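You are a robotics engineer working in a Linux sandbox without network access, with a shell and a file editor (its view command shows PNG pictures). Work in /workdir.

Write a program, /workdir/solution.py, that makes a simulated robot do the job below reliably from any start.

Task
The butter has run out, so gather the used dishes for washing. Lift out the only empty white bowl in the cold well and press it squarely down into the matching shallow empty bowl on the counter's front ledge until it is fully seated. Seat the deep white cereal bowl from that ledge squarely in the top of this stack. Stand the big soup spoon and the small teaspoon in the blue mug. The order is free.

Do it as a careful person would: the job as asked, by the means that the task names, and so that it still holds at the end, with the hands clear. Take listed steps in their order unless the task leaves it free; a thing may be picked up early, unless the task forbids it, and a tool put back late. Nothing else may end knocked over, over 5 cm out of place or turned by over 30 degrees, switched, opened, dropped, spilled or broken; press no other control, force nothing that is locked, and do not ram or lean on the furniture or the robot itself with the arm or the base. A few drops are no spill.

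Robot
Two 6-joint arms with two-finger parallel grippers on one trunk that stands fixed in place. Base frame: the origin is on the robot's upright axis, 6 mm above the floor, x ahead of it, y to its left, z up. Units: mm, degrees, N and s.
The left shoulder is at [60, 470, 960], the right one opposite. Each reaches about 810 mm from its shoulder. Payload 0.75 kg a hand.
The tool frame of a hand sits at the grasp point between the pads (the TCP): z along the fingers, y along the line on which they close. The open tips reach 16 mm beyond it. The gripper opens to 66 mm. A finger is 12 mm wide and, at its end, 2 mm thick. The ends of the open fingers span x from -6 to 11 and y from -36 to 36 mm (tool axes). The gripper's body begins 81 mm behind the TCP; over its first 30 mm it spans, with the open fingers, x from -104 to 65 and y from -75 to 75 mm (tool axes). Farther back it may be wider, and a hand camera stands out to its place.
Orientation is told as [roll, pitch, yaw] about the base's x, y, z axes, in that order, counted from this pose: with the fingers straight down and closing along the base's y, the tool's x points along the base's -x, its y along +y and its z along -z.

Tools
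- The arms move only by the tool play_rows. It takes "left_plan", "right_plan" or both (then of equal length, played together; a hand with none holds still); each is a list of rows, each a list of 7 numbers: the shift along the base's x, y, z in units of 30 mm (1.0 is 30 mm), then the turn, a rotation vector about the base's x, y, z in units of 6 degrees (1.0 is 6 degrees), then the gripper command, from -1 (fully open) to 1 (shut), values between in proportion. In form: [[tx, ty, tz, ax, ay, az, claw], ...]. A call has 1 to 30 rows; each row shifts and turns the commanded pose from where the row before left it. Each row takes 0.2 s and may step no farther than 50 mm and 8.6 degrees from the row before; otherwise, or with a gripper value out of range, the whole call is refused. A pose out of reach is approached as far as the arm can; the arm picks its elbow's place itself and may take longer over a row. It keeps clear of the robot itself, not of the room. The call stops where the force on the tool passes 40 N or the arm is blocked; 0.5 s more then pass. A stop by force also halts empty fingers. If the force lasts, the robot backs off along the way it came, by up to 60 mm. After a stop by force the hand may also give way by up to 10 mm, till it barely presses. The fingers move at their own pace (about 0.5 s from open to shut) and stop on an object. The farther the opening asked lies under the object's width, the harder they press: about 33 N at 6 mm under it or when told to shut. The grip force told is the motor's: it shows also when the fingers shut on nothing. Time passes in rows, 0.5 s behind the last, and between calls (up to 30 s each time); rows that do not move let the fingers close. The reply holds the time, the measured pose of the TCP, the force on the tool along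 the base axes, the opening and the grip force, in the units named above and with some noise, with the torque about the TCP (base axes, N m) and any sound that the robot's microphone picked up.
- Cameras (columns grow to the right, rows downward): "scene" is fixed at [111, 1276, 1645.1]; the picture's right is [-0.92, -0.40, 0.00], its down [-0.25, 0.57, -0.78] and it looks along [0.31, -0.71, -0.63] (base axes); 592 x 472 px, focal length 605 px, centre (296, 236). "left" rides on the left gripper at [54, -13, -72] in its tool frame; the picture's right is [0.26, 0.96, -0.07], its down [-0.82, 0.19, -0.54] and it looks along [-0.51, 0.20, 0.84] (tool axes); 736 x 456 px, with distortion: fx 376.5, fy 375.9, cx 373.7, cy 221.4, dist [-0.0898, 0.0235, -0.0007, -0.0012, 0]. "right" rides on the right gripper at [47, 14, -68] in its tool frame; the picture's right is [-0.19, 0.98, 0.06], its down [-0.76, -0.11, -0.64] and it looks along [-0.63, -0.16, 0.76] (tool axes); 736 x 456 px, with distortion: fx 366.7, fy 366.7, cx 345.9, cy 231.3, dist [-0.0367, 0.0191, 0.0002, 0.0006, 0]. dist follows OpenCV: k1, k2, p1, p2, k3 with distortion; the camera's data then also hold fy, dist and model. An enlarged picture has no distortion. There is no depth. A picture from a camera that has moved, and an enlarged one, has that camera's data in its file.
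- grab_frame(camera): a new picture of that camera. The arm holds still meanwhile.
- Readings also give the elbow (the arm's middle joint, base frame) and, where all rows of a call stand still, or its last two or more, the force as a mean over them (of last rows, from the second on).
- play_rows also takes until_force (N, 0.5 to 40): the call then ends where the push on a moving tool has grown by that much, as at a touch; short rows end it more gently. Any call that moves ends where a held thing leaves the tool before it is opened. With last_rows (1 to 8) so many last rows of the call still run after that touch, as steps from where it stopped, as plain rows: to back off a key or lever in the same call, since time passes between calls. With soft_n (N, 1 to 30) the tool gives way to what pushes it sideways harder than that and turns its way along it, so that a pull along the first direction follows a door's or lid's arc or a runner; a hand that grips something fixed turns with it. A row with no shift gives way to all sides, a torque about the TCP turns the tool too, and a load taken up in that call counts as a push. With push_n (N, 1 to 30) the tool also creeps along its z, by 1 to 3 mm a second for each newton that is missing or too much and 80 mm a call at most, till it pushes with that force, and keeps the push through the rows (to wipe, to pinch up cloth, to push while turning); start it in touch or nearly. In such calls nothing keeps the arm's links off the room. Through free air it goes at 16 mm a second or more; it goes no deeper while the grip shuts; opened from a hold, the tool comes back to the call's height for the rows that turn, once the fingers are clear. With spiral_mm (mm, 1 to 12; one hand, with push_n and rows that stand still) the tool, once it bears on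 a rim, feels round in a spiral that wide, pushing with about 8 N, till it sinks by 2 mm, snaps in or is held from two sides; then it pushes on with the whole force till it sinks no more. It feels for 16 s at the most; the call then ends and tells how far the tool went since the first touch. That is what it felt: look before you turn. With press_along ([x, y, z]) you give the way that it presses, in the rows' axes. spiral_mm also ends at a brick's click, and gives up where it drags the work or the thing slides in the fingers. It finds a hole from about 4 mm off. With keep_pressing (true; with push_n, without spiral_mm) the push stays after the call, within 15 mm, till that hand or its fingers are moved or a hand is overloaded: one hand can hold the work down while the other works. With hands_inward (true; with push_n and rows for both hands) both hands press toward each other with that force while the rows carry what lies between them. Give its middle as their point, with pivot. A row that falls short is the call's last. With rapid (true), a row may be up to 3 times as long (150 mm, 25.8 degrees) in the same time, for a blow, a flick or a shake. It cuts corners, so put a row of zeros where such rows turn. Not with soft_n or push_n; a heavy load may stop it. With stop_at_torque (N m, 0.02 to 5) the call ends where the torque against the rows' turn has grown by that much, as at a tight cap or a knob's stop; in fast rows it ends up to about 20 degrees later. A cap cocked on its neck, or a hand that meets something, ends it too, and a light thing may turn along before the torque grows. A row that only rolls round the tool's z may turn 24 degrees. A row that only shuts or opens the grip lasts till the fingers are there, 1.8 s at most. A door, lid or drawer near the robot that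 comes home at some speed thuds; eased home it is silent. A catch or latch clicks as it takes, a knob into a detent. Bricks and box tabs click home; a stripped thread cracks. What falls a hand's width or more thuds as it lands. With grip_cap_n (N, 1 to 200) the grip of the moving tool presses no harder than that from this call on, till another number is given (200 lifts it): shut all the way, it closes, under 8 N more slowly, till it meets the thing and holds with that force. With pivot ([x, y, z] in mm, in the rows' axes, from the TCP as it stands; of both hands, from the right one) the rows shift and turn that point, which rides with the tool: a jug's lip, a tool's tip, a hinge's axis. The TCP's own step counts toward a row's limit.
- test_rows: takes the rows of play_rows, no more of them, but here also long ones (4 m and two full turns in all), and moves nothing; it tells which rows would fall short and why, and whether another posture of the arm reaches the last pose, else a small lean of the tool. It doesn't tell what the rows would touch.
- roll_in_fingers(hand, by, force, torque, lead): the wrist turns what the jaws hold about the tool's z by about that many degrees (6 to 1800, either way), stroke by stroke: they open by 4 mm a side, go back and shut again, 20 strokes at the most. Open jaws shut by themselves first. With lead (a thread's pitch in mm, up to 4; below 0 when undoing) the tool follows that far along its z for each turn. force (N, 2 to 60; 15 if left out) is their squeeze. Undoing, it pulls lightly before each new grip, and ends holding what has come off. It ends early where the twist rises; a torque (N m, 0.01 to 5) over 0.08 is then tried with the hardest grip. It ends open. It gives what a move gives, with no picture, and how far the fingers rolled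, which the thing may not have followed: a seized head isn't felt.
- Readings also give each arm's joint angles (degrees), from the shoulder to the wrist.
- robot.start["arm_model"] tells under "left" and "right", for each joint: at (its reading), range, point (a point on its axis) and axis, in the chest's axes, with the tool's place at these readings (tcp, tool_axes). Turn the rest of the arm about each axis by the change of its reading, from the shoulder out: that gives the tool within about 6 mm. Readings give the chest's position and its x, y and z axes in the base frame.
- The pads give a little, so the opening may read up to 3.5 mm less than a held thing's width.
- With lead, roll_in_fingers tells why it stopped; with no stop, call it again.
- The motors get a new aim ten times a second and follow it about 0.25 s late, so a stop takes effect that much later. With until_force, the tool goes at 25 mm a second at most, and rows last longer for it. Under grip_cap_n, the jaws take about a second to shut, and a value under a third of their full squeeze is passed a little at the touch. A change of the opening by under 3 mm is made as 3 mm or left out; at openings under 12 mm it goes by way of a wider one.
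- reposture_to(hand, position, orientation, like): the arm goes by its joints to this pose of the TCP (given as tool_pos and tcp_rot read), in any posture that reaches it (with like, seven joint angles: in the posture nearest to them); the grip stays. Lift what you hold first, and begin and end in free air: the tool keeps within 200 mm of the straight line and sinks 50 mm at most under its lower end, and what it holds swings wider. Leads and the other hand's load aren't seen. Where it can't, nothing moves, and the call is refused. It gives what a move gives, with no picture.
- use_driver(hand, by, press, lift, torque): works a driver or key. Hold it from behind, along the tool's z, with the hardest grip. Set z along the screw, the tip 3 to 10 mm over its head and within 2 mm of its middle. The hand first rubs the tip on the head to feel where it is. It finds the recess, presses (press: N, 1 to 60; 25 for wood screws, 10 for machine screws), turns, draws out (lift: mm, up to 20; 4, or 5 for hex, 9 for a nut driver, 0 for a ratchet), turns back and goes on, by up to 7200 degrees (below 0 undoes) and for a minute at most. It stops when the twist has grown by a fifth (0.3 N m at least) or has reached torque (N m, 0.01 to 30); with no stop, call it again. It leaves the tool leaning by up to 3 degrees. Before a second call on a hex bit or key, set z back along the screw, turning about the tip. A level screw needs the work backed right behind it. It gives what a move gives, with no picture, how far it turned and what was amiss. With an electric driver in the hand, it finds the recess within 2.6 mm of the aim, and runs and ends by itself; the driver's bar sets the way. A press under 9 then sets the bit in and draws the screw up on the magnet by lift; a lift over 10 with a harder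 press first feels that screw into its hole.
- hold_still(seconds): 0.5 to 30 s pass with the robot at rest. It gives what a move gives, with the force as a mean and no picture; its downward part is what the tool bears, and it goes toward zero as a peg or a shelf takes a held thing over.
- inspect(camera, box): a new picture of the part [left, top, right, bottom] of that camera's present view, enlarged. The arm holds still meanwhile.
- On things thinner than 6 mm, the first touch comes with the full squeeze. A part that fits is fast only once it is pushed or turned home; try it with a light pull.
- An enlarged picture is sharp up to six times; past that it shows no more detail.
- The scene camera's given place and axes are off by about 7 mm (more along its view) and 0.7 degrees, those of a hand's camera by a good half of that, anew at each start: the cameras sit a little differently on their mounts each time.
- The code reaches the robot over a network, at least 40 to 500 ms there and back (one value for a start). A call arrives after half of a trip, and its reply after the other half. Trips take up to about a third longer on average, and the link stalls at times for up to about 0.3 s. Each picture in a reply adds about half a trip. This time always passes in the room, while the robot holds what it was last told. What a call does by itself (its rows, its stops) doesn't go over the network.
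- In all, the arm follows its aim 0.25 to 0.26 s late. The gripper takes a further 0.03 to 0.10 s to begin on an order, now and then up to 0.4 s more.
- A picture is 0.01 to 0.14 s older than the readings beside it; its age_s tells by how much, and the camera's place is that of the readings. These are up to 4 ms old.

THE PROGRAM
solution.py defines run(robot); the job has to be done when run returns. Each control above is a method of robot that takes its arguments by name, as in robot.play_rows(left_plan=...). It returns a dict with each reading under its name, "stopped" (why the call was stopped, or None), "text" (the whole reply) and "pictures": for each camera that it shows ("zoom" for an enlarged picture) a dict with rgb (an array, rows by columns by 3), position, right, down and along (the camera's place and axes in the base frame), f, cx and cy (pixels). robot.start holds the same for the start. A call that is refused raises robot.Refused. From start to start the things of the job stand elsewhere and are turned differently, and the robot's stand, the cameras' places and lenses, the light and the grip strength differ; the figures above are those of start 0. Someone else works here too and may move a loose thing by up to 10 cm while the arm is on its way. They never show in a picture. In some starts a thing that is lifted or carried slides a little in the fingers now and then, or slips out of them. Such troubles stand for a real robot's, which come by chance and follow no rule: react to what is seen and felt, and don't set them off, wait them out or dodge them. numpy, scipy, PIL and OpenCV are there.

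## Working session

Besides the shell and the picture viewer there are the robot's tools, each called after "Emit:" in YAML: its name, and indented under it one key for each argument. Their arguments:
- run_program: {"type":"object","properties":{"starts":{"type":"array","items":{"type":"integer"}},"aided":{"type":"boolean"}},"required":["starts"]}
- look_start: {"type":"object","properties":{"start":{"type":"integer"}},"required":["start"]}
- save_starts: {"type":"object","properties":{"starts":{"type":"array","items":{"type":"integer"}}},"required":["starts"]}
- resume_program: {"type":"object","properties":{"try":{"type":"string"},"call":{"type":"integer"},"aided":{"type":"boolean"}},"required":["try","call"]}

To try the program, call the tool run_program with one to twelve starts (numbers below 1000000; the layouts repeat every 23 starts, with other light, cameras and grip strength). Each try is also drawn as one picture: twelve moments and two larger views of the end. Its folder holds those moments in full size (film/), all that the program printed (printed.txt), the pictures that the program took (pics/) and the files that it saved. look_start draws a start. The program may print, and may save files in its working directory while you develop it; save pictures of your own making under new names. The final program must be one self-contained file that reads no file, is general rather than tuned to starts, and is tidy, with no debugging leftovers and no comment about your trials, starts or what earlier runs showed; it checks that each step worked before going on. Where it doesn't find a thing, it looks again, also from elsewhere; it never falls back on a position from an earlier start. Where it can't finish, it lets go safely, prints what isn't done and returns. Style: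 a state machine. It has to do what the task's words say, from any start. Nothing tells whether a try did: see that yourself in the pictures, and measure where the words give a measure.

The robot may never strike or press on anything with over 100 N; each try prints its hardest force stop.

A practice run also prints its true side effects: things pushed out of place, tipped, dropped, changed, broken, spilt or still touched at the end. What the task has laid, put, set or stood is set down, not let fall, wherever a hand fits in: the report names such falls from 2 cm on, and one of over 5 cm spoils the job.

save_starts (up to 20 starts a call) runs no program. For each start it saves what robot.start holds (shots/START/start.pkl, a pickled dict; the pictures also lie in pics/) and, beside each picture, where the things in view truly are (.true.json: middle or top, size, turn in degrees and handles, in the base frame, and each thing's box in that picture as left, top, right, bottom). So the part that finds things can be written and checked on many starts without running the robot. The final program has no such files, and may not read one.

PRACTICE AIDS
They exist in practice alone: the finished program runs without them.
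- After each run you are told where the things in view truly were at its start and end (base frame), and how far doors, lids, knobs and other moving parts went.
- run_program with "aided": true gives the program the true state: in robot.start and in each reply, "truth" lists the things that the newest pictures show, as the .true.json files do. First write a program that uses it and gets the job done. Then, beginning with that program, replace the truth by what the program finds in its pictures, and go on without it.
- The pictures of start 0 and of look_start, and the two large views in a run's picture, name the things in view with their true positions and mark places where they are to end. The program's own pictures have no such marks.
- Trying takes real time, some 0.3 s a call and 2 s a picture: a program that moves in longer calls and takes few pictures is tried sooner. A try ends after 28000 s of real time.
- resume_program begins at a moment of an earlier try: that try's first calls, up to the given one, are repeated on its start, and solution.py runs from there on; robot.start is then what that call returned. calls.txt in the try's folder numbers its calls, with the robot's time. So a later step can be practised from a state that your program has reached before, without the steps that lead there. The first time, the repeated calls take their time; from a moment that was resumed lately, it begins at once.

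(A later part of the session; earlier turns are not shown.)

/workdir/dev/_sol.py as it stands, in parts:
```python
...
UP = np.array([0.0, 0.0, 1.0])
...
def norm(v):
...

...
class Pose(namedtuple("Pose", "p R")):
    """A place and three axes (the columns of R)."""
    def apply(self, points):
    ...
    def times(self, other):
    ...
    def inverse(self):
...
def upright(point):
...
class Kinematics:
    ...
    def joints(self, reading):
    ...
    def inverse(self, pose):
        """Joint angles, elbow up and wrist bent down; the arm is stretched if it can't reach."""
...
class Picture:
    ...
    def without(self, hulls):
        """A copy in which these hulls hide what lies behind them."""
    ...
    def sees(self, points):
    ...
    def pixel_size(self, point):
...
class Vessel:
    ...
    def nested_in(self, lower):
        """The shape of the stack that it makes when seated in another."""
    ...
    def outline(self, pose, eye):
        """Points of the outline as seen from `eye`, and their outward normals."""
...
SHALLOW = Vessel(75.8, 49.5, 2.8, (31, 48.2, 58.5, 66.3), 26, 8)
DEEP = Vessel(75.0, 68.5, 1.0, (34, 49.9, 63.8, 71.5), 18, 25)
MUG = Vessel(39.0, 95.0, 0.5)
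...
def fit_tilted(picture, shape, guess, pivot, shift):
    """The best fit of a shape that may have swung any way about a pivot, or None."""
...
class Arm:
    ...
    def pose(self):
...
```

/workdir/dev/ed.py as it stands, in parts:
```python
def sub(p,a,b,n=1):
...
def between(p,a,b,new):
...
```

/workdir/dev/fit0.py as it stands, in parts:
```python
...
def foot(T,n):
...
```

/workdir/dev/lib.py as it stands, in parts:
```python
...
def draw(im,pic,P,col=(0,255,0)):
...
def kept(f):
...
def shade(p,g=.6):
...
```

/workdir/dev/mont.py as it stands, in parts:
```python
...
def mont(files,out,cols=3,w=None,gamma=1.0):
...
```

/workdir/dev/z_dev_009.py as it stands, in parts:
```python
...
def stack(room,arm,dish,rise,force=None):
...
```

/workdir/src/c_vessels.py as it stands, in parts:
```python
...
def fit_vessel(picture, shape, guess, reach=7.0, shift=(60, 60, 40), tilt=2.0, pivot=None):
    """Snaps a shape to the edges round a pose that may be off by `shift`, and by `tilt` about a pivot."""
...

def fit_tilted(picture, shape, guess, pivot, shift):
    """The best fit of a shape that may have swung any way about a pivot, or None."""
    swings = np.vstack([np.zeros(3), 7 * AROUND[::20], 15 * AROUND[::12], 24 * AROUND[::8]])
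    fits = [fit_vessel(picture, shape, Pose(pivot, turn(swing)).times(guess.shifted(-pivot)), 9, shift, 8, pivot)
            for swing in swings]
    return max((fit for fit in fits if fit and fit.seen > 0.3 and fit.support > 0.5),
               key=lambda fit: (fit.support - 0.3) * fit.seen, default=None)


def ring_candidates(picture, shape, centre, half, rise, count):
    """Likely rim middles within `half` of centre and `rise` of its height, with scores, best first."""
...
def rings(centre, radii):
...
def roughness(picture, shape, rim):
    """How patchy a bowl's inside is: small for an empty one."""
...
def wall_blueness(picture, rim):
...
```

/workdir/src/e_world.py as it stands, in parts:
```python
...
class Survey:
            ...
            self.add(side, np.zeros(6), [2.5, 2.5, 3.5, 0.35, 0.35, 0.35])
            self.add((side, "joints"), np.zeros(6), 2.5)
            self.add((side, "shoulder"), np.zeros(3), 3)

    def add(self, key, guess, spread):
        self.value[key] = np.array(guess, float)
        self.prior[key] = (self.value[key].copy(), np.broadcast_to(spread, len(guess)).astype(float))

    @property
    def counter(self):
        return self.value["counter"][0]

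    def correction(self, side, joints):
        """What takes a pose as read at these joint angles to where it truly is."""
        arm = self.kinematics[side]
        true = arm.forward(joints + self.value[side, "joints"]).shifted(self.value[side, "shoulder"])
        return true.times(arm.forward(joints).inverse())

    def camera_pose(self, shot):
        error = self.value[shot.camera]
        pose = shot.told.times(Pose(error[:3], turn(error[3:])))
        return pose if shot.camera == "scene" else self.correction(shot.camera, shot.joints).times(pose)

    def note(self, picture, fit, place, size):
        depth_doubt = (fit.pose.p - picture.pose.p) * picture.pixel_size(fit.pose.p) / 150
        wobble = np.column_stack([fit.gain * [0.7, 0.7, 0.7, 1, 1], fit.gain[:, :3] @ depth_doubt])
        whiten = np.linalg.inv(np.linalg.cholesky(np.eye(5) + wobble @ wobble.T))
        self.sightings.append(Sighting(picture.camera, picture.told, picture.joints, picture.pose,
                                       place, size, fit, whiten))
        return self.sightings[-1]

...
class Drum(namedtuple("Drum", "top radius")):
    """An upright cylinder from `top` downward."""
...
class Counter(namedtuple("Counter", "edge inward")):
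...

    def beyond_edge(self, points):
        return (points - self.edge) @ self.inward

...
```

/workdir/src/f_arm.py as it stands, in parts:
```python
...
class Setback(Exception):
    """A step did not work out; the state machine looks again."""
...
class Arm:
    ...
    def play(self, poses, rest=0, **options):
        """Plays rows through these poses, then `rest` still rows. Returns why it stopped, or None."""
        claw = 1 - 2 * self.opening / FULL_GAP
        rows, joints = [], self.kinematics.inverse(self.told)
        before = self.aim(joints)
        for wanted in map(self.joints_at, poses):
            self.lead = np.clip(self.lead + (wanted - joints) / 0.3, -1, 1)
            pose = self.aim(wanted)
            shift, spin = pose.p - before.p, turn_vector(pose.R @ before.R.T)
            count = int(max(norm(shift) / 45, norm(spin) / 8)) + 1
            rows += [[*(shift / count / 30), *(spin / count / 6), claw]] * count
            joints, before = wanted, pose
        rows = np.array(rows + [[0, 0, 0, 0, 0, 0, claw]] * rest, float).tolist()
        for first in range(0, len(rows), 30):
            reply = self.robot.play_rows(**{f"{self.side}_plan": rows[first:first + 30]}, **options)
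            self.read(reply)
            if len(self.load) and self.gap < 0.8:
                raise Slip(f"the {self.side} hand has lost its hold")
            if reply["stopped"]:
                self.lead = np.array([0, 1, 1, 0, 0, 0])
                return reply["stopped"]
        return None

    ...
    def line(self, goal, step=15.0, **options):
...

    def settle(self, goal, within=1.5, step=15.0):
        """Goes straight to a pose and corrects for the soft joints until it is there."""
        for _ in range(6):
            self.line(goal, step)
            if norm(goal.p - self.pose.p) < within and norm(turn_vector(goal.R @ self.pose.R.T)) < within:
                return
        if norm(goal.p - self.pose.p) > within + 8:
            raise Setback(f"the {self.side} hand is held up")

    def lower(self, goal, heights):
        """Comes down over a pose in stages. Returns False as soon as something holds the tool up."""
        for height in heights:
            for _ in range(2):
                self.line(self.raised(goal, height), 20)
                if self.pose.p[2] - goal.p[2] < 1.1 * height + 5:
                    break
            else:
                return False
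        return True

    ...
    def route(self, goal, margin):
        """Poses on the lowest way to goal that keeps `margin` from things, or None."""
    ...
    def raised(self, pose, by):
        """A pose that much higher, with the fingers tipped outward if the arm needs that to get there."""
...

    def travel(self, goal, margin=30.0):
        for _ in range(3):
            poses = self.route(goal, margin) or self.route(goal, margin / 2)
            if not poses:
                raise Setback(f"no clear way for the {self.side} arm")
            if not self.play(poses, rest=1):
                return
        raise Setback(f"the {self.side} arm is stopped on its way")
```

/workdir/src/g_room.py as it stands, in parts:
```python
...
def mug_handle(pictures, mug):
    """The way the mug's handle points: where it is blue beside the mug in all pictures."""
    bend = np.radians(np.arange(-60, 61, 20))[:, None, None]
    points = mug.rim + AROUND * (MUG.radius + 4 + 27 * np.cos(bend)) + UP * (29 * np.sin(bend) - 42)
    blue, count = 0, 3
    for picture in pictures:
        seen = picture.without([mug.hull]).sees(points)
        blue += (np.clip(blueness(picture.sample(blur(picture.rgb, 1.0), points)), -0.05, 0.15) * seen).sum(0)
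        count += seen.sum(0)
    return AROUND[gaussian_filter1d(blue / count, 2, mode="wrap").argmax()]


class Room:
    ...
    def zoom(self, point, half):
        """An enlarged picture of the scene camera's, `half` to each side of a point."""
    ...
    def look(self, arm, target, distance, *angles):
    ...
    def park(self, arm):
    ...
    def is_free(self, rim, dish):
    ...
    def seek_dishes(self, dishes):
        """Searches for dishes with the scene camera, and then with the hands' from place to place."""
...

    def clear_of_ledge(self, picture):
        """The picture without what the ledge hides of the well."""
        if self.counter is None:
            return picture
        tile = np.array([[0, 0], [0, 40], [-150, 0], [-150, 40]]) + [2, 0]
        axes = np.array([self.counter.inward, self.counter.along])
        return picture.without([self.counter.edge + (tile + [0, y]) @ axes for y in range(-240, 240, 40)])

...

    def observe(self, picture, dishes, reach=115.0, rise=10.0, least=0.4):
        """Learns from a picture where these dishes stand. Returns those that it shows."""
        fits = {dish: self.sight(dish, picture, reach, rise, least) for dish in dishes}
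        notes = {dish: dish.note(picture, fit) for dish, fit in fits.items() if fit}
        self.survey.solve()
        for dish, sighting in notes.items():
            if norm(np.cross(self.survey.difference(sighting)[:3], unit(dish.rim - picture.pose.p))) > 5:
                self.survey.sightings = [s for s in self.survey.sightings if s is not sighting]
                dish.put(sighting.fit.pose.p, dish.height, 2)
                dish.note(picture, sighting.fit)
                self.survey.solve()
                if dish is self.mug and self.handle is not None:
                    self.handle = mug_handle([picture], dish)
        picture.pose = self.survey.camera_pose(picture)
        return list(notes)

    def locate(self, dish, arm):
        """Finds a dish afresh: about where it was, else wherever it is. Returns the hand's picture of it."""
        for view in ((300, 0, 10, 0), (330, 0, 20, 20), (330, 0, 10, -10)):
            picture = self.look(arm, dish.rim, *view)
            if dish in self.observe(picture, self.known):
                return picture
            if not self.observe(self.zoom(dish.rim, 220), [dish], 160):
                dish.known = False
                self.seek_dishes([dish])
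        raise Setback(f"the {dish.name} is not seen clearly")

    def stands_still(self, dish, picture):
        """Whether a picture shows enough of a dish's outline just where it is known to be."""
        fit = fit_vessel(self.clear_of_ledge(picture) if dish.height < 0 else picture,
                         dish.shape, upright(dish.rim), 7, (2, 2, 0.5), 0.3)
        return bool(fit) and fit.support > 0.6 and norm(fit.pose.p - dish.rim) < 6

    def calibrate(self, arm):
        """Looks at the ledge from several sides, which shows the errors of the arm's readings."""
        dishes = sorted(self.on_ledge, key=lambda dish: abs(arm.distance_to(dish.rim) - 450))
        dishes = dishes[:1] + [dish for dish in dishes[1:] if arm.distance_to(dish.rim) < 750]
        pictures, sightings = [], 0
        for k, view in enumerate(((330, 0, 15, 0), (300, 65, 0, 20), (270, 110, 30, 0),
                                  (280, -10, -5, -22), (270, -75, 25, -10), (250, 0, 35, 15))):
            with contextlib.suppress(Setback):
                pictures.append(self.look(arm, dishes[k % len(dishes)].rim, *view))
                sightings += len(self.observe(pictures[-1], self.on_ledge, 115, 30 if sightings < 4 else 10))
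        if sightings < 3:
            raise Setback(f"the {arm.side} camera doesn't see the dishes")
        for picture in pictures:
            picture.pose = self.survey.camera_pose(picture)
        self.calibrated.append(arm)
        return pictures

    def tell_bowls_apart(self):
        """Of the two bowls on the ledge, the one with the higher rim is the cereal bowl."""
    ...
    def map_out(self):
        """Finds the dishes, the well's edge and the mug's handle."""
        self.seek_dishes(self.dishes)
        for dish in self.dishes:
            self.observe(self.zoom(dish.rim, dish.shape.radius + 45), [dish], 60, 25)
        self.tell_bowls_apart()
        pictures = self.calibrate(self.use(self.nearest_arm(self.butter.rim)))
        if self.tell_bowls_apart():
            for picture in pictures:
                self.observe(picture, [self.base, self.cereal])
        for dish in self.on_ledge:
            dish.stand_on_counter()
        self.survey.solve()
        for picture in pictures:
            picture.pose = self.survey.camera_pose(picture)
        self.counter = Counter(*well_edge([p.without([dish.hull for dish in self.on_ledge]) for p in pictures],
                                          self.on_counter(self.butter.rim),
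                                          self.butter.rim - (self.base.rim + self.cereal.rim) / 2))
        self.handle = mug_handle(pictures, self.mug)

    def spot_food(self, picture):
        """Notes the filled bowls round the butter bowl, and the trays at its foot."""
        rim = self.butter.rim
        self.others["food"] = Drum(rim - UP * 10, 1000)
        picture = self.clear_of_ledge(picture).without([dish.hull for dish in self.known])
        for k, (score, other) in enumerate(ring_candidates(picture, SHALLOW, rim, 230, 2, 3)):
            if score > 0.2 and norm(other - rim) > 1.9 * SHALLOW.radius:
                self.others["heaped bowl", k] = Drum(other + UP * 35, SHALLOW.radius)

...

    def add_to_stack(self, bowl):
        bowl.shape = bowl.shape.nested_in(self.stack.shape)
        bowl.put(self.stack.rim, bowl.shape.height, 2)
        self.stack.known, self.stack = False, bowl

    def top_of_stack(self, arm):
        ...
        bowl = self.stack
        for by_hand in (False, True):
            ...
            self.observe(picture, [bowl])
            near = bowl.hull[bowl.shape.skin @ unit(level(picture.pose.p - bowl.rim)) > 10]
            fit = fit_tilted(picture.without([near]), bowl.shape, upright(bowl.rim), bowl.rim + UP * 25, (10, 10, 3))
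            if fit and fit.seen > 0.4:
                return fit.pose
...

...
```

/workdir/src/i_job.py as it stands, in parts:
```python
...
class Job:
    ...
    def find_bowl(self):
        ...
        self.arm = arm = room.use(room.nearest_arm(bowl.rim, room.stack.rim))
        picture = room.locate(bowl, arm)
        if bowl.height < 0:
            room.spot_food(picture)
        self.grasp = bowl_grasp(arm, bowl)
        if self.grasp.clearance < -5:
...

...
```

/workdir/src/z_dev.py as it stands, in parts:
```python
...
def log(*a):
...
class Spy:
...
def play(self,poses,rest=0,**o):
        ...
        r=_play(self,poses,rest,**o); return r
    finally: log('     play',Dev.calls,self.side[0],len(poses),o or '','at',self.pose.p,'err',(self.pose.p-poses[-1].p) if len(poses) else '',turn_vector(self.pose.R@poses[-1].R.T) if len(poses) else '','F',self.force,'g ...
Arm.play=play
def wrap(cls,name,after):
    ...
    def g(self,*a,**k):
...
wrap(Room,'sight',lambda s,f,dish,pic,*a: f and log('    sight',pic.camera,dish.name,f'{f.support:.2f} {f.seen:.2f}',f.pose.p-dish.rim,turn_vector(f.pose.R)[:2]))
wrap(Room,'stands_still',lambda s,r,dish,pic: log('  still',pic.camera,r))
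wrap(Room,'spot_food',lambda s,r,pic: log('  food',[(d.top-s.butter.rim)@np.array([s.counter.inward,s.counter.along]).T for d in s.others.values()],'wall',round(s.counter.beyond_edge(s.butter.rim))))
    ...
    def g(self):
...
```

```bash
cd /workdir && sed -n '/STATE take_bowl butter/,/STATE nest/p' runs/011_start5/log.txt | cut -c1-170 | grep -v sight;  sed -n '/STATE take_bowl butter/,/STATE nest/p' runs/011_start6/log.txt | cut -c1-170 | grep -v sight; grep -h -e GRASP -e force runs/009_start1/log.txt runs/009_start16/log.txt | cut -c1-200
```

```text
STATE take_bowl butter bowl call 20 t 40.8 cpu 6
     play 21 l 4  at [664.7 359.2 959.1] err [2.7 0.6 3. ] [ 0.1 -0.5  0.1] F [-16.    0.1  -1.2] gap 39.9 
     play 22 l 3  at [660.4 359.7 914.6] err [-1.6  1.1 -1.5] [-0.2  0.6  0. ] F [-26.4   0.   -3.1] gap 39.9 
     play 23 l 2  at [661.7 359.7 878.5] err [-0.3  1.2 -2.6] [ 0.1  0.3 -0. ] F [-31.1   0.8  -1. ] gap 39.9 
     play 24 l 2  at [659.8 357.9 840.4] err [ -2.2  -0.7 -10.7] [ 0.3  0.5 -0. ] F [22.5 -0.4  0.7] gap 39.9 
  still left False
  still scene True
     play 27 l 1  at [662.7 356.8 836.2] err [ 0.7 -1.8 10.1] [ 0.  -0.2 -0.1] F [-24.6  -0.3   2.6] gap 39.9 
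     play 28 l 1  at [664.9 358.  829.9] err [ 2.8 -0.5  3.8] [-0.2 -0.9 -0.3] F [ 4.9 -0.8  5.6] gap 39.9 
     play 29 l 1  at [662.3 358.4 813.3] err [ 0.2 -0.1  1.2] [-0.1 -0.1  0.4] F [5.3 0.4 5.3] gap 39.9 
     play 30 l 1  at [660.8 358.3 804.5] err [-1.3 -0.2 -1.6] [-0.   0.4 -0.1] F [-23.4   0.8   4.4] gap 39.9 
     play 31 l 0  at [661.7 357.8 805.3] err   F [-21.    0.6   5.7] gap 4.2 
     play 32 l 3  at [658.6 360.2 816.3] err [ -3.2   2.4 -14. ] [0.8 1.5 0.1] F [ -3.    0.2 -10.2] gap 3.5 
     play 33 l 5  at [662.8 358.7 865.2] err [ 1.1  0.9 -0.1] [ 0.3 -0.1  0.2] F [35.7 -1.6 -6.2] gap 3.5 
     play 34 l 6  at [660.9 356.4 919.6] err [-0.9 -1.5 -5.7] [0.1 1.1 0. ] F [  1.1  -1.1 -11.2] gap 3.5 
     play 35 l 7  at [662.7 358.4 945.8] err [  0.9   0.5 -49.5] [0.8 4.3 0.2] F [8.6 0.3 3.6] gap 3.5 stopped in row 4 (left hand): the force on the tool passed its limi
STATE carry_bowl butter bowl call 35 t 62.5 cpu 6
     play 36 l 13  at [653.7 347.5 936.1] err [217.7  82.1 -94. ] [  3.1  -1.8 -22.1] F [-29.8   2.1  -5.7] gap 3.5 stopped in row 3 (left hand): the force on the tool pa
     play 37 l 12  at [644.8 341.5 926.3] err [ 208.8   76.  -103.8] [  3.2   0.3 -20.3] F [-27.7   2.5  -5.7] gap 3.5 stopped in row 3 (left hand): the force on the tool
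     play 38 l 14  at [ 438.4  264.6 1027. ] err [ 2.5 -0.8 -3. ] [ 0.4  0.3 -0.2] F [ 8.8 -3.3  2.6] gap 3.5 
     play 39 l 1  at [ 435.4  266.4 1009.8] err [-0.6  0.9 -0.3] [ 0.2  0.1 -0.5] F [ 9.  -3.8  0.9] gap 3.5 
  TRUE butter bowl [489.0, 230.0, 983.0] moved [-220.  -69.  199.] yaw -76.0 tilt 2 z [955.0, 1011.0]
  HELD pic butter bowl err [11.6  6.3  5.6] in tool [-9.9 -9.2 -4.7] tilt 0.3 2
  held_bowl (array([-1.7,  2.9,  5.7]), np.float64(8.2)) stack seen True
  ERR shal1 [5.4 4.7 4. ] cere1 [1.9 5.7 4.5] blue1 [7.9 4.8 4.3] counter 896.9
  HELD end butter bowl err [ 8.2  4.8 -0.9] in tool [-8.5 -4.3  0.7] tilt 8.2 2
STATE nest_bowl butter bowl call 40 t 70.0 cpu 7
STATE take_bowl butter bowl call 22 t 36.3 cpu 6
     play 23 r 12  at [ 663.9 -314.9  958.8] err [0.5 1.4 2.9] [-0.1 -0.8  0.2] F [-30.5 -12.6  -6.3] gap 40.0 
     play 24 r 3  at [ 662.3 -315.7  917.5] err [-1.   0.7  1.7] [0.1 0.2 0.4] F [-21.9  -8.3  -1.5] gap 40.0 
     play 25 r 2  at [ 662.2 -317.   874.5] err [-1.2 -0.7 -6.4] [-0.2  0.6 -0.2] F [32.8 12.9 -0.6] gap 40.0 
     play 26 r 2  at [ 662.4 -317.8  850. ] err [-1.  -1.4 -0.9] [-0.1 -0.  -0.5] F [21.9  8.3 -0.7] gap 40.0 
  still right False
  still scene True
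     play 29 r 2  at [ 665.4 -316.2  834.1] err [2.1 0.2 8.2] [ 0.2 -0.8 -0.1] F [5.5 2.5 5.6] gap 40.0 
     play 30 r 1  at [ 663.3 -317.   821.9] err [-0.1 -0.7 -4. ] [-0.1  0.2 -0. ] F [-17.7  -6.8   3.1] gap 40.0 
     play 31 r 1  at [ 662.2 -317.3  811.5] err [-1.2 -0.9 -0.4] [-0.2  0.7 -0.1] F [-23.4  -9.8   3.6] gap 40.0 
     play 32 r 1  at [ 665.4 -316.   808.7] err [2.1 0.4 2.8] [ 0.2 -0.4  0.2] F [4.4 1.5 4.4] gap 40.0 
     play 33 r 0  at [ 666.2 -316.9  809.7] err   F [-9.  -3.8  6.8] gap 10.9 
     play 34 r 3  at [ 664.9 -318.   829.7] err [-1.3 -1.1 -5. ] [-0.1  0.3  0.3] F [-3.3 -2.9 -5.9] gap 5.8 
     play 35 r 4  at [ 664.9 -314.9  861.8] err [-1.3  2.  -7.9] [ 0.8  0.9 -0.6] F [ -2.3  -2.1 -10.7] gap 4.2 
     play 36 r 6  at [ 664.3 -316.   926.7] err [-1.8  0.9 -3. ] [-0.1  0.4 -0.1] F [  1.4  -0.2 -12.2] gap 4.2 
     play 37 r 7  at [ 668.6 -316.8  999.3] err [ 2.5  0.1 -0.4] [-0.4 -0.   0.2] F [  2.5  -1.  -10.5] gap 4.2 
STATE carry_bowl butter bowl call 37 t 59.8 cpu 6
     play 38 r 15  at [ 408.7 -333.9 1040.9] err [-0.7  0.7  7.5] [1.4 0.5 0.1] F [13.6  8.8  1.3] gap 4.2 
     play 39 r 2  at [ 408.4 -335.6 1018.5] err [-1.  -0.9  5.2] [ 0.2 -0.5 -0.1] F [ 0.5 -0.6  4.9] gap 4.2 
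  TRUE butter bowl [449.0, -386.0, 992.0] moved [-181.   -9.  211.] yaw -30.0 tilt 4 z [961.0, 1023.0]
  HELD pic butter bowl err [  0.9 -10.5   2.1] in tool [ 5.9 -9.   0.1] tilt 0.5 4
  held_bowl (array([ 0.1, -0.7, -0.1]), np.float64(6.5)) stack seen True
  ERR shal1 [ 0.8 -4.5  5.8] cere1 [ 2.8 -3.9  7.5] blue1 [-1.6 -4.2  6.8] counter 896.7
  HELD end butter bowl err [ 3.6 -9.5  2.6] in tool [  3.2 -10.    0.9] tilt 7.0 4
STATE nest_bowl butter bowl call 40 t 65.1 cpu 7
push 28 [ 1.4 -1.4  4. ] [1.1 0.  1. ] ['time: 92.3', 'stops so far: 1, the hardest at 42 N', 'stopped in row 4 (right hand): the force on the tool passed its limit at 42 N (the readings are from afte
push 28 [ 2.1 -0.7  3.1] [1.3 0.1 1.3] ['time: 145.6', 'stops so far: 2, the hardest at 42 N', 'stopped in row 5 (right hand): the force on the tool passed its limit at 41 N (the readings are from aft
push 28 [ 2.3 -1.   4.8] [ 0.7 -0.5  1.4] ['time: 87.0', 'stops so far: 1, the hardest at 40 N', 'stopped in row 5 (left hand): the force on the tool passed its limit at 40 N (the readings are from af
   play l 2  at [ 495.3  679.1 1052.2] err [ 2.6  0.4 -6. ] [-0.5  0.4  0.1] F [-5.5 -2.  -3.9] gap 3.0 stopped in row 2 (left hand): the force on the tool passed its limit at 40 N (the readings are f
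   play l 2  at [435.6 483.7 936.7] err [ 1.6 -0.8 10.4] [-0.2 -1.4 -0.2] F [ 0.  -0.9 -1.4] gap 0.0 stopped in row 2 (left hand): the force on the tool passed its limit at 43 N (the readings are from
```

```bash
cd /workdir/dev && cat > t32.py <<'E'
from lib import *
import sys
ims=[]
for f in sorted(sum((glob.glob(f'../runs/{r}_*/k*carry_bowl_s.pkl') for r in sys.argv[1:]),[])):
    p,k=kept(f); sh=SHALLOW if k['item']=='butter bowl' else DEEP; tool=Pose(*k['tool']); g=tool.times(Pose(*k['held']))
    S={'shallow bowl':SHALLOW,'butter bowl':SHALLOW.nested_in(SHALLOW),'cereal bowl':DEEP,'blue mug':MUG}
    q=p.without([r+S[n].skin for n,r in k['rims'].items()])
    im=shade(q); im=cv2.resize(im,None,fx=1,fy=1)
    draw(im,p,sh.outline(g,p.pose.p)[0],(255,0,0))
    out=[]
    for pic,shift,col in ((q,(1,1,1),(0,255,0)),(q,(3,3,3),(0,0,255)),(p,(3,3,3),None)):
        fit=fit_tilted(pic,sh,g,tool.p,shift)
        if fit:
            if col: draw(im,p,sh.outline(fit.pose,p.pose.p)[0],col)
            out.append(f'{np.degrees(fit.pose.R[:2,2])} d{fit.pose.p-g.p} s{fit.support:.2f} v{fit.seen:.2f}')
        else: out.append(None)
    print(f[8:24],k['T'][k['item']]['tilt'],*out,sep=' | ')
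    ims.append(im)
mont(ims[:6],'/workdir/view/a.png',2,800)
E
OMP_NUM_THREADS=1 python t32.py 011
```

```text
011_start5/k040_ | 2 | [7.55 3.08] d[-0.11 -0.04 -6.71] s0.55 v0.53 | [ 1.27 -2.25] d[-4.89 -1.04  0.12] s0.94 v0.54 | [ 1.24 -2.29] d[-4.87 -0.96  0.26] s0.90 v0.88
011_start5/k082_ | 2 | None | None | [-1.44 -0.12] d[-5.81  1.07  1.29] s0.98 v0.37
011_start6/k040_ | 4 | [-6.11 -3.47] d[ 0.28 -0.45  0.39] s0.72 v0.39 | [2.27 1.83] d[1.47 4.66 5.37] s0.98 v0.39 | [2.62 2.17] d[1.54 4.77 5.9 ] s0.94 v0.91
011_start6/k073_ | 2 | [3.76 1.14] d[-0.68  0.35  2.18] s0.56 v0.55 | [-2.07 -0.83] d[-6.08 -0.12  0.56] s1.00 v0.56 | [-2.04 -0.52] d[-6.07  0.07  0.67] s0.99 v0.93
```

View /workdir/view/a.png

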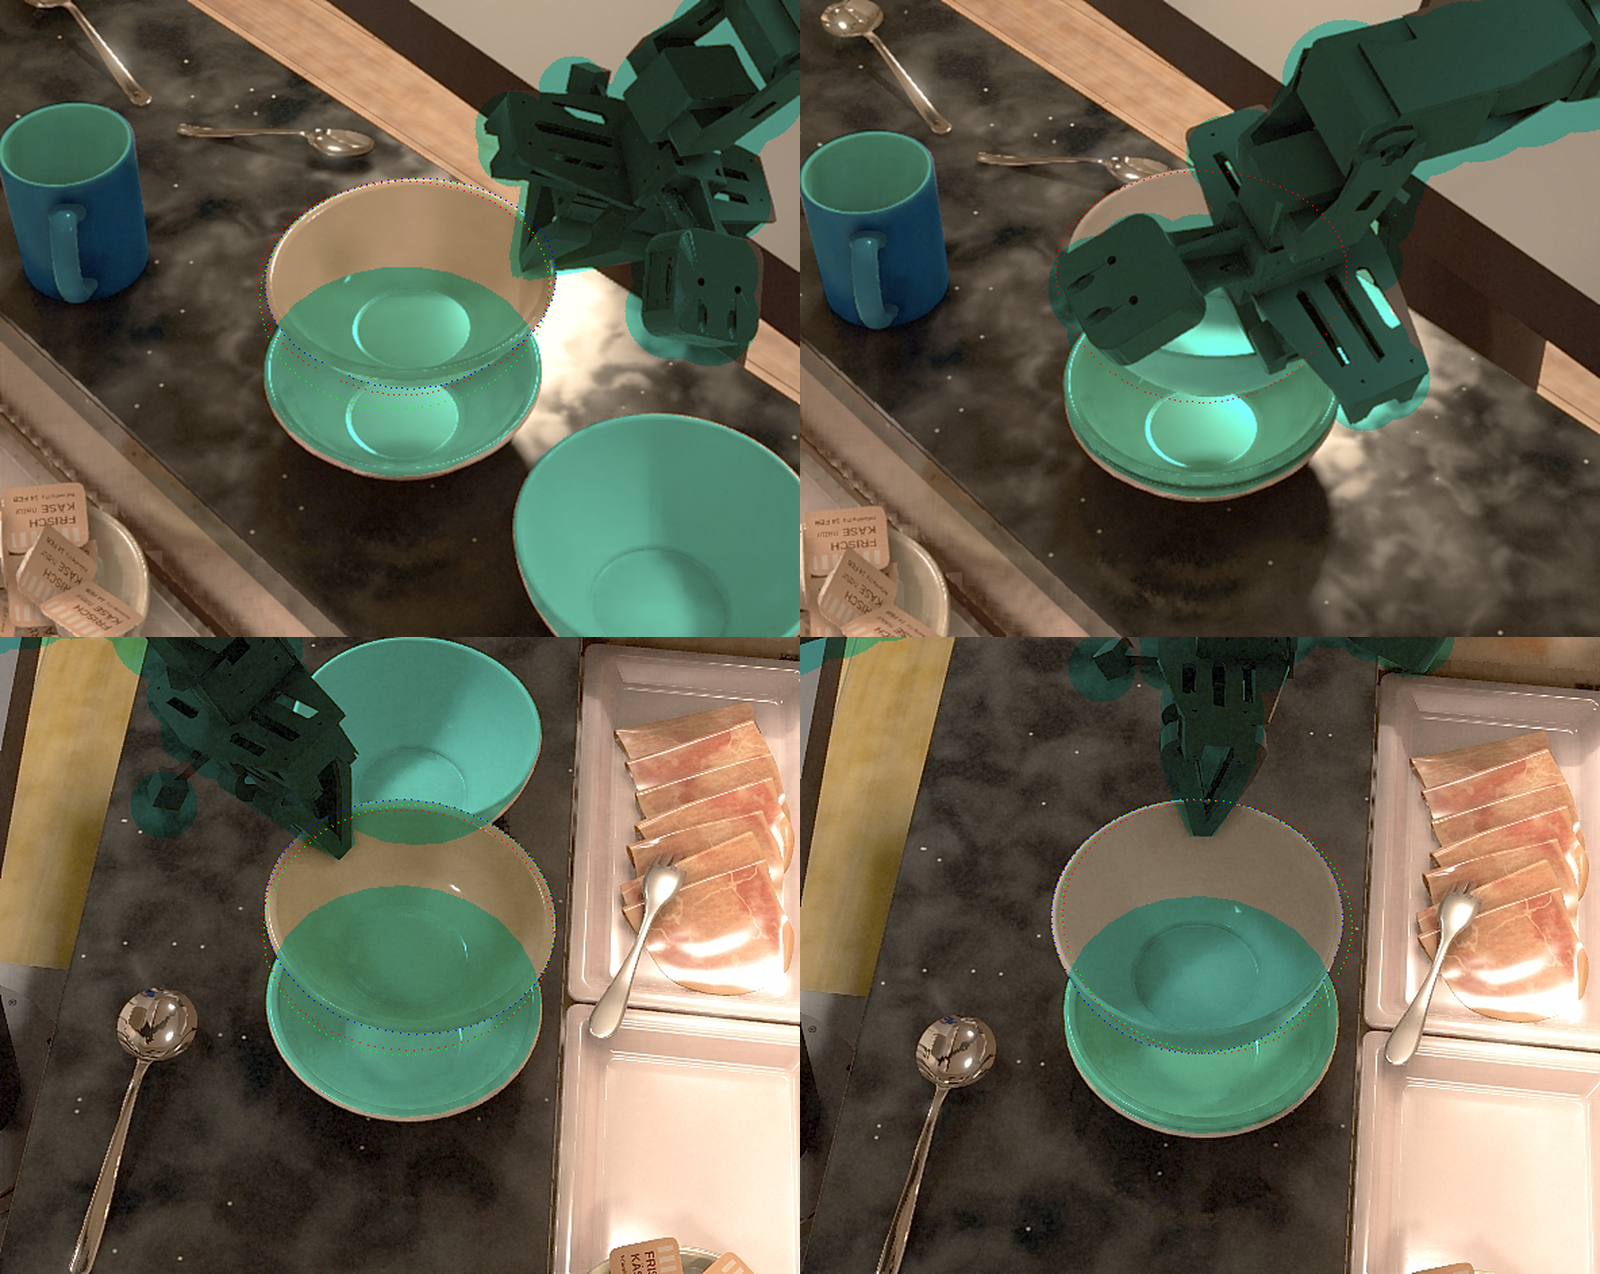

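```bash
cd /workdir && cat > /tmp/e.py <<'E'
import sys; sys.path.insert(0,'/workdir/dev')
from ed import *
between('g_room.py','    def clear_of_ledge(','    def observe(','''    def unhidden(self, dish, picture):
        """The picture without the parts in which the ledge or a nearer dish hides this one."""
        eye = picture.pose.p
        hulls = [other.hull for other in self.on_ledge if norm(other.rim - eye) < norm(dish.rim - eye)]
        return picture.without(hulls + (self.counter.tiles if self.counter and dish.height < 0 else []))

    def sight(self, dish, picture, reach, rise, least):
        """How a picture shows a dish that is within `reach` of its known place, or None."""
        picture = self.unhidden(dish, picture)
        if picture.sees(rings(dish.rim, [dish.shape.radius])).mean() < least - reach / 300:
            return None
        for score, rim in ring_candidates(picture, dish.shape, dish.rim, reach, rise, 3):
            fit = fit_vessel(picture, dish.shape, upright(rim), shift=(60, 60, rise))
            if not (fit and fit.seen > least and self.is_free(fit.pose.p, dish)
                    and abs(fit.pose.p[2] - dish.rim[2]) < 2 * rise + 10):
                continue
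            if dish is self.mug and norm(rim - dish.rim) > 45 and wall_blueness(picture, rim) < 0.03:
                continue
            if dish.height > 0 and fit.support > 0.65:
                return fit
            if (dish.height < 0 and fit.support + score / fit.seen > 0.85
                    and roughness(picture, dish.shape, fit.pose.p) < 0.11):
                return fit
        return None

''')
sub('e_world.py','''    def beyond_edge(self''','''    @property
    def tiles(self):
        """Squares that cover the ledge along the well."""
        tile = np.array([[2, 0], [2, 40], [-150, 0], [-150, 40]])
        return [self.edge + (tile + [0, y]) @ [self.inward, self.along] for y in range(-240, 240, 40)]

    def beyond_edge(self''')
sub('e_world.py','''* picture.pixel_size(fit.pose.p) / 150''','''* picture.pixel_size(fit.pose.p) / 170 / fit.support ** 2''')
between('g_room.py','    def locate(','    def calibrate(','''    def locate(self, dish, arm):
        """Finds a dish afresh: about where it was, else wherever it is."""
        for view in ((300, 0, 10, 0), (330, 60, 10, 15), (300, -60, 20, -10)):
            if dish in self.observe(self.look(arm, dish.rim, *view), self.known):
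                return
            if not self.observe(self.zoom(dish.rim, 220), [dish], 160):
                break
        self.park(arm)
        if not self.observe(self.zoom(dish.rim, 220), [dish], 160):
            dish.known = False
            self.seek_dishes([dish])
            self.observe(self.look(arm, dish.rim, 300), self.known)

    def stands_still(self, dish, picture):
        """Whether a picture shows enough of a dish's outline just where it is known to be."""
        fit = fit_vessel(self.unhidden(dish, picture), dish.shape, upright(dish.rim), 7, (3, 3, 2), 0.5)
        return bool(fit) and fit.support > 0.6 and norm(fit.pose.p - dish.rim) < 8

''')
sub('g_room.py','''        self.tell_bowls_apart()
        pictures =''','''        self.tell_bowls_apart()
        well = self.zoom(self.butter.rim, 240)
        pictures =''')
sub('g_room.py','''        for picture in pictures:
            picture.pose = self.survey.camera_pose(picture)
        self.counter =''','''        for picture in (well, *pictures):
            picture.pose = self.survey.camera_pose(picture)
        self.counter =''')
between('g_room.py','''
    def spot_food(''','    def add_to_stack(','''        self.spot_food(well)

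    def spot_food(self, picture):
        """Notes the heaped bowls round the butter bowl, and the trays at its foot."""
        rim = self.butter.rim
        self.others["food"] = Drum(rim - UP * 10, 1000)
        picture = self.unhidden(self.butter, picture).without([self.butter.hull])
        heaps = [(score, other) for score, other in ring_candidates(picture, SHALLOW, rim, 230, 2, 4)
                 if 1.9 < norm(other - rim) / SHALLOW.radius < 3.2 and self.counter.beyond_edge(other) > 50
                 and roughness(picture, SHALLOW, other) > 0.11]
        for k, (score, other) in enumerate(heaps):
            if score > max(0.2, 0.8 * heaps[0][0]):
                self.others["heaped bowl", k] = Drum(other + UP * 35, SHALLOW.radius)

    def held_bowl(self, arm, shape, held):
        """How the scene camera shows a bowl to sit in a hand, or None; it also finds the stack again."""
        guess = arm.pose.times(held)
        picture = self.zoom((guess.p + self.stack.rim) / 2, 170)
        fit = fit_tilted(picture, shape, guess, arm.pose.p, (4, 4, 3), 0.7)
        hull = (fit.pose if fit else guess).apply(shape.skin * 1.05)
        seen = self.observe(picture.without([hull]), [self.stack], least=0.25)
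        return (arm.pose.inverse().times(fit.pose) if fit else None), bool(seen)

''')
sub('g_room.py','''bowl.rim + UP * 25, (10, 10, 3))''','''bowl.rim + UP * 25,
                             (10, 10, 3), 0.5)''')
sub('c_vessels.py','def fit_tilted(picture, shape, guess, pivot, shift):','def fit_tilted(picture, shape, guess, pivot, shift, support):')
sub('c_vessels.py','fit.seen > 0.3 and fit.support > 0.5','fit.seen > 0.3 and fit.support > support')
sub('i_job.py','''        picture = room.locate(bowl, arm)
        if bowl.height < 0:
            room.spot_food(picture)
''','''        room.locate(bowl, arm)
''')
between('f_arm.py','    def settle(','    def lower(','')
sub('f_arm.py','''count = int(max(norm(shift) / 45, norm(spin) / 8)) + 1''','''count = int(max(norm(shift) / 45, norm(spin) / 8, abs(wanted[2] - joints[2]) / 7)) + 1''')
sub('f_arm.py','''        for height in heights:
            self.line(self.raised(start, height), 12)
''','''        for height in heights:
            for _ in range(4):
                if not self.line(self.raised(start, height), 12):
                    break
''')
between('f_arm.py','    def travel(',None,'''    def travel(self, goal, margin=30.0):
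        """Goes round things to a pose. The joints' friction alone can stop it, so it goes on while it gains."""
        stops = []
        while len(stops) < 12 and sum(norm(stop - self.pose.p) < 6 for stop in stops) < 3:
            poses = self.route(goal, margin) or self.route(goal, margin / 2)
            if not poses:
                raise Setback(f"no clear way for the {self.side} arm")
            if not self.play(poses, rest=1):
                return
            stops.append(self.pose.p)
        raise Setback(f"the {self.side} arm is stopped on its way")


''')
sub('z_dev.py',"'gap',self.gap,r or '')","'bend',round(self.told_joints[2]-self.kinematics.crank),'gap',self.gap,(r or '').replace('(the readings are from after the stop); the commanded pose is now the measured one','').replace('the force on the tool passed its limit','FORCE'))")
sub('z_dev.py',"wrap(Room,'stands_still',lambda s,r,dish,pic: log('  still',pic.camera,r))","""def still(s,r,dish,pic):
    f=fit_vessel(s.unhidden(dish,pic),dish.shape,upright(dish.rim),7,(3,3,2),.5); log('  still',pic.camera,r,f and f'{f.support:.2f} {f.seen:.2f} {f.pose.p-dish.rim}')
wrap(Room,'stands_still',still)""")
E
python /tmp/e.py && ./build.sh && python -c "import solution"
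```

```text
1818 solution.py
```

Emit:
run_program:
  starts: [9,19,4,22]
  aided: true

```text
start 9: the program ran to its end; ended at 851 s after 314 calls; force stops 9, the hardest at 40 N; side effects: mug tipped; mug was pushed out of place; picture: runs/012_start9/film.png
truly, at the start (base frame, mm): butter bowl middle [748.0, 486.0, 794.0], turned -95.0 degrees; spare bowl top [562.0, 470.0, 909.0], turned -86.0 degrees; cereal bowl middle [612.0, 646.0, 937.0], turned 80.0 degrees; butter bowl top [748.0, 486.0, 775.0], turned -95.0 degrees; soup spoon middle [406.0, 224.0, 912.0], turned -99.0 degrees; teaspoon middle [538.0, 80.0, 910.0], turned 165.0 degrees; mug middle [578.0, -581.0, 950.0], turned -117.0 degrees; tumbler middle [470.0, -730.0, 945.0], turned -97.0 degrees; mug middle [537.0, 307.0, 950.0], turned -26.0 degrees; fridge switch middle [341.0, 282.0, 795.0], turned to 10.0 degrees (shut -10.0, open 10.0); glass cupboard drawer middle [483.0, -349.0, 782.0], slid to 0.0 (shut 0.0, open 475.0); fridge thermostat middle [323.0, 198.0, 793.0], turned to -25.0 degrees (shut -75.0, open 75.0); spare bowl middle [562.0, 470.0, 928.0], turned -86.0 degrees
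truly, at the end (base frame, mm): butter bowl middle [561.0, 474.0, 936.0], turned -62.0 degrees; spare bowl top [561.0, 474.0, 909.0], turned -82.0 degrees; cereal bowl middle [561.0, 474.0, 952.0], turned 49.0 degrees; butter bowl top [561.0, 474.0, 917.0], turned -62.0 degrees; soup spoon middle [421.0, 169.0, 916.0], turned 36.0 degrees; mug top [506.0, 220.0, 941.0], turned -68.0 degrees; teaspoon middle [422.0, 177.0, 915.0], turned 17.0 degrees; spare bowl middle [561.0, 474.0, 928.0], turned -82.0 degrees; mug middle [578.0, -581.0, 950.0], turned -117.0 degrees; tumbler middle [470.0, -730.0, 945.0], turned -97.0 degrees; mug middle [475.0, 189.0, 933.0], turned -68.0 degrees
truly, parts that move: fridge switch turns from -10 (shut) to 10 (open) degrees: 10 at the start, 10 to 10 on the way, 10 at the end; glass cupboard drawer slides from 0 (shut) to 475 (open) mm: 0 at the start, 0 to 0 on the way, 0 at the end; fridge thermostat turns from -75 (shut) to 75 (open) degrees: -25 at the start, -25 to -25 on the way, -25 at the end; kitchen scale tare button slides from 0 (shut) to 2 (open) mm: -0 at the start, -0 to -0 on the way, -0 at the end; cold well thermostat turns from -75 (shut) to 75 (open) degrees: -25 at the start, -25 to -25 on the way, -25 at the end; cooling switch turns from -10 (shut) to 10 (open) degrees: 10 at the start, 10 to 10 on the way, 10 at the end; canopy light switch turns from -10 (shut) to 10 (open) degrees: 10 at the start, 10 to 10 on the way, 10 at the end
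Setback: the soup spoon doesn't go into the mug
Setback: the soup spoon is not found
Setback: the soup spoon is not found
Setback: the soup spoon is not found
Setback: the soup spoon is not found
Setback: the soup spoon is not found
Not done: soup spoon

start 19: the program ran to its end; ended at 300 s after 160 calls; force stops 5, the hardest at 40 N; side effects: none; picture: runs/012_start19/film.png
truly, at the start (base frame, mm): butter bowl middle [690.0, 643.0, 797.0], turned -87.0 degrees; spare bowl top [518.0, 607.0, 912.0], turned -78.0 degrees; cereal bowl middle [508.0, 803.0, 940.0], turned -88.0 degrees; butter bowl top [690.0, 643.0, 778.0], turned -87.0 degrees; soup spoon middle [341.0, 442.0, 916.0], turned -92.0 degrees; teaspoon middle [452.0, 169.0, 913.0], turned -78.0 degrees; mug middle [503.0, 425.0, 954.0], turned 172.0 degrees; tumbler middle [506.0, -586.0, 949.0], turned -93.0 degrees; fridge switch middle [311.0, 415.0, 799.0], turned to 10.0 degrees (shut -10.0, open 10.0); fridge thermostat middle [299.0, 330.0, 796.0], turned to -25.0 degrees (shut -75.0, open 75.0); spare bowl middle [518.0, 607.0, 931.0], turned -78.0 degrees; tumbler middle [501.0, -696.0, 949.0], turned -93.0 degrees; mug middle [604.0, -431.0, 954.0], turned -113.0 degrees; lid middle [459.0, -876.0, 1111.0], turned to -0.0 degrees (shut 0.0, open 82.0); foil lid middle [642.0, 458.0, 834.0], its own corners [[613.0, 455.0, 836.0], [650.0, 429.0, 843.0], [671.0, 460.0, 832.0], [635.0, 484.0, 826.0]], 100% lying open; orange juice paddle middle [693.0, -666.0, 1081.0], turned to -0.0 degrees (shut 0.0, open 22.0)
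truly, at the end (base frame, mm): butter bowl middle [517.0, 608.0, 941.0], turned -22.0 degrees; spare bowl top [516.0, 608.0, 912.0], turned -77.0 degrees; cereal bowl middle [517.0, 608.0, 957.0], turned -104.0 degrees; butter bowl top [517.0, 608.0, 922.0], turned -22.0 degrees; soup spoon middle [546.0, 426.0, 987.0], turned -172.0 degrees; mug top [521.0, 422.0, 913.0], turned 172.0 degrees; teaspoon middle [544.0, 433.0, 980.0], turned -161.0 degrees; mug middle [503.0, 425.0, 954.0], turned 172.0 degrees; tumbler middle [506.0, -586.0, 949.0], turned -93.0 degrees; spare bowl middle [516.0, 608.0, 931.0], turned -77.0 degrees; tumbler middle [501.0, -696.0, 949.0], turned -93.0 degrees; mug middle [604.0, -431.0, 954.0], turned -113.0 degrees; lid middle [459.0, -876.0, 1111.0], turned to -0.0 degrees (shut 0.0, open 82.0); orange juice paddle middle [693.0, -666.0, 1081.0], turned to -0.0 degrees (shut 0.0, open 22.0)
truly, parts that move: fridge switch turns from -10 (shut) to 10 (open) degrees: 10 at the start, 10 to 10 on the way, 10 at the end; fridge thermostat turns from -75 (shut) to 75 (open) degrees: -25 at the start, -25 to -25 on the way, -25 at the end; lid turns from 0 (shut) to 82 (open) degrees: -0 at the start, -0 to -0 on the way, -0 at the end; orange juice paddle turns from 0 (shut) to 22 (open) degrees: -0 at the start, -0 to -0 on the way, -0 at the end; kitchen scale tare button slides from 0 (shut) to 2 (open) mm: -0 at the start, -0 to -0 on the way, -0 at the end
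All done.

start 4: the program ran to its end; ended at 411 s after 223 calls; force stops 7, the hardest at 40 N; side effects: none; picture: runs/012_start4/film.png
truly, at the start (base frame, mm): butter bowl middle [715.0, 315.0, 800.0], turned -91.0 degrees; spare bowl top [500.0, 294.0, 915.0], turned -97.0 degrees; cereal bowl middle [518.0, 474.0, 943.0], turned 100.0 degrees; butter bowl top [715.0, 315.0, 781.0], turned -91.0 degrees; soup spoon middle [368.0, 107.0, 919.0], turned 78.0 degrees; teaspoon middle [543.0, -170.0, 917.0], turned 108.0 degrees; spare bowl middle [500.0, 294.0, 934.0], turned -97.0 degrees; mug middle [525.0, 80.0, 957.0], turned 82.0 degrees; fridge switch middle [318.0, 93.0, 802.0], turned to 10.0 degrees (shut -10.0, open 10.0); cold well thermostat middle [343.0, 527.0, 800.0], turned to -25.0 degrees (shut -75.0, open 75.0)
truly, at the end (base frame, mm): butter bowl middle [493.0, 289.0, 943.0], turned -37.0 degrees; spare bowl top [493.0, 289.0, 915.0], turned -97.0 degrees; cereal bowl middle [493.0, 289.0, 958.0], turned 113.0 degrees; butter bowl top [493.0, 289.0, 924.0], turned -37.0 degrees; soup spoon middle [531.0, 27.0, 999.0], turned 113.0 degrees; teaspoon middle [534.0, 68.0, 975.0], turned 175.0 degrees; spare bowl middle [493.0, 289.0, 934.0], turned -97.0 degrees
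truly, parts that move: fridge switch turns from -10 (shut) to 10 (open) degrees: 10 at the start, 10 to 10 on the way, 10 at the end; cold well thermostat turns from -75 (shut) to 75 (open) degrees: -25 at the start, -25 to -25 on the way, -25 at the end; cooling switch turns from -10 (shut) to 10 (open) degrees: 10 at the start, 10 to 10 on the way, 10 at the end; canopy light switch turns from -10 (shut) to 10 (open) degrees: 10 at the start, 10 to 10 on the way, 10 at the end; fridge thermostat turns from -75 (shut) to 75 (open) degrees: -25 at the start, -25 to -25 on the way, -25 at the end; kitchen scale tare button slides from 0 (shut) to 2 (open) mm: -0 at the start, -0 to -0 on the way, -0 at the end
Setback: the right hand has lost its hold
All done.

start 22: the program ran to its end; ended at 354 s after 203 calls; force stops 2, the hardest at 40 N; side effects: none; picture: runs/012_start22/film.png
truly, at the start (base frame, mm): butter bowl middle [695.0, 240.0, 787.0], turned -90.0 degrees; spare bowl top [518.0, 205.0, 902.0], turned -78.0 degrees; cereal bowl middle [526.0, 396.0, 930.0], turned -175.0 degrees; butter bowl top [695.0, 240.0, 768.0], turned -90.0 degrees; soup spoon middle [361.0, 84.0, 905.0], turned -92.0 degrees; teaspoon middle [357.0, -138.0, 903.0], turned -82.0 degrees; mug middle [484.0, -130.0, 943.0], turned -78.0 degrees; spare bowl middle [518.0, 205.0, 921.0], turned -78.0 degrees; fridge thermostat middle [297.0, -80.0, 786.0], turned to -25.0 degrees (shut -75.0, open 75.0); fridge switch middle [309.0, 5.0, 789.0], turned to 10.0 degrees (shut -10.0, open 10.0); cold well thermostat middle [324.0, 439.0, 786.0], turned to -25.0 degrees (shut -75.0, open 75.0); cooling switch middle [336.0, 524.0, 789.0], turned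 to 10.0 degrees (shut -10.0, open 10.0)
truly, at the end (base frame, mm): butter bowl middle [513.0, 208.0, 929.0], turned -35.0 degrees; cereal bowl middle [514.0, 208.0, 945.0], turned -164.0 degrees; soup spoon middle [490.0, -148.0, 986.0], turned 108.0 degrees; mug top [481.0, -113.0, 903.0], turned -78.0 degrees; teaspoon middle [499.0, -98.0, 968.0], turned -149.0 degrees; kitchen scale tare button middle [608.0, -481.0, 915.0], slid to -0.0 (shut 0.0, open 2.0); spare bowl middle [513.0, 208.0, 921.0], turned -75.0 degrees
truly, parts that move: fridge thermostat turns from -75 (shut) to 75 (open) degrees: -25 at the start, -25 to -25 on the way, -25 at the end; fridge switch turns from -10 (shut) to 10 (open) degrees: 10 at the start, 10 to 10 on the way, 10 at the end; cold well thermostat turns from -75 (shut) to 75 (open) degrees: -25 at the start, -25 to -25 on the way, -25 at the end; cooling switch turns from -10 (shut) to 10 (open) degrees: 10 at the start, 10 to 10 on the way, 10 at the end; canopy light switch turns from -10 (shut) to 10 (open) degrees: 10 at the start, 10 to 10 on the way, 10 at the end; kitchen scale tare button slides from 0 (shut) to 2 (open) mm: -0 at the start, -0 to -0 on the way, -0 at the end
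Setback: the left hand has lost its hold
All done.
```

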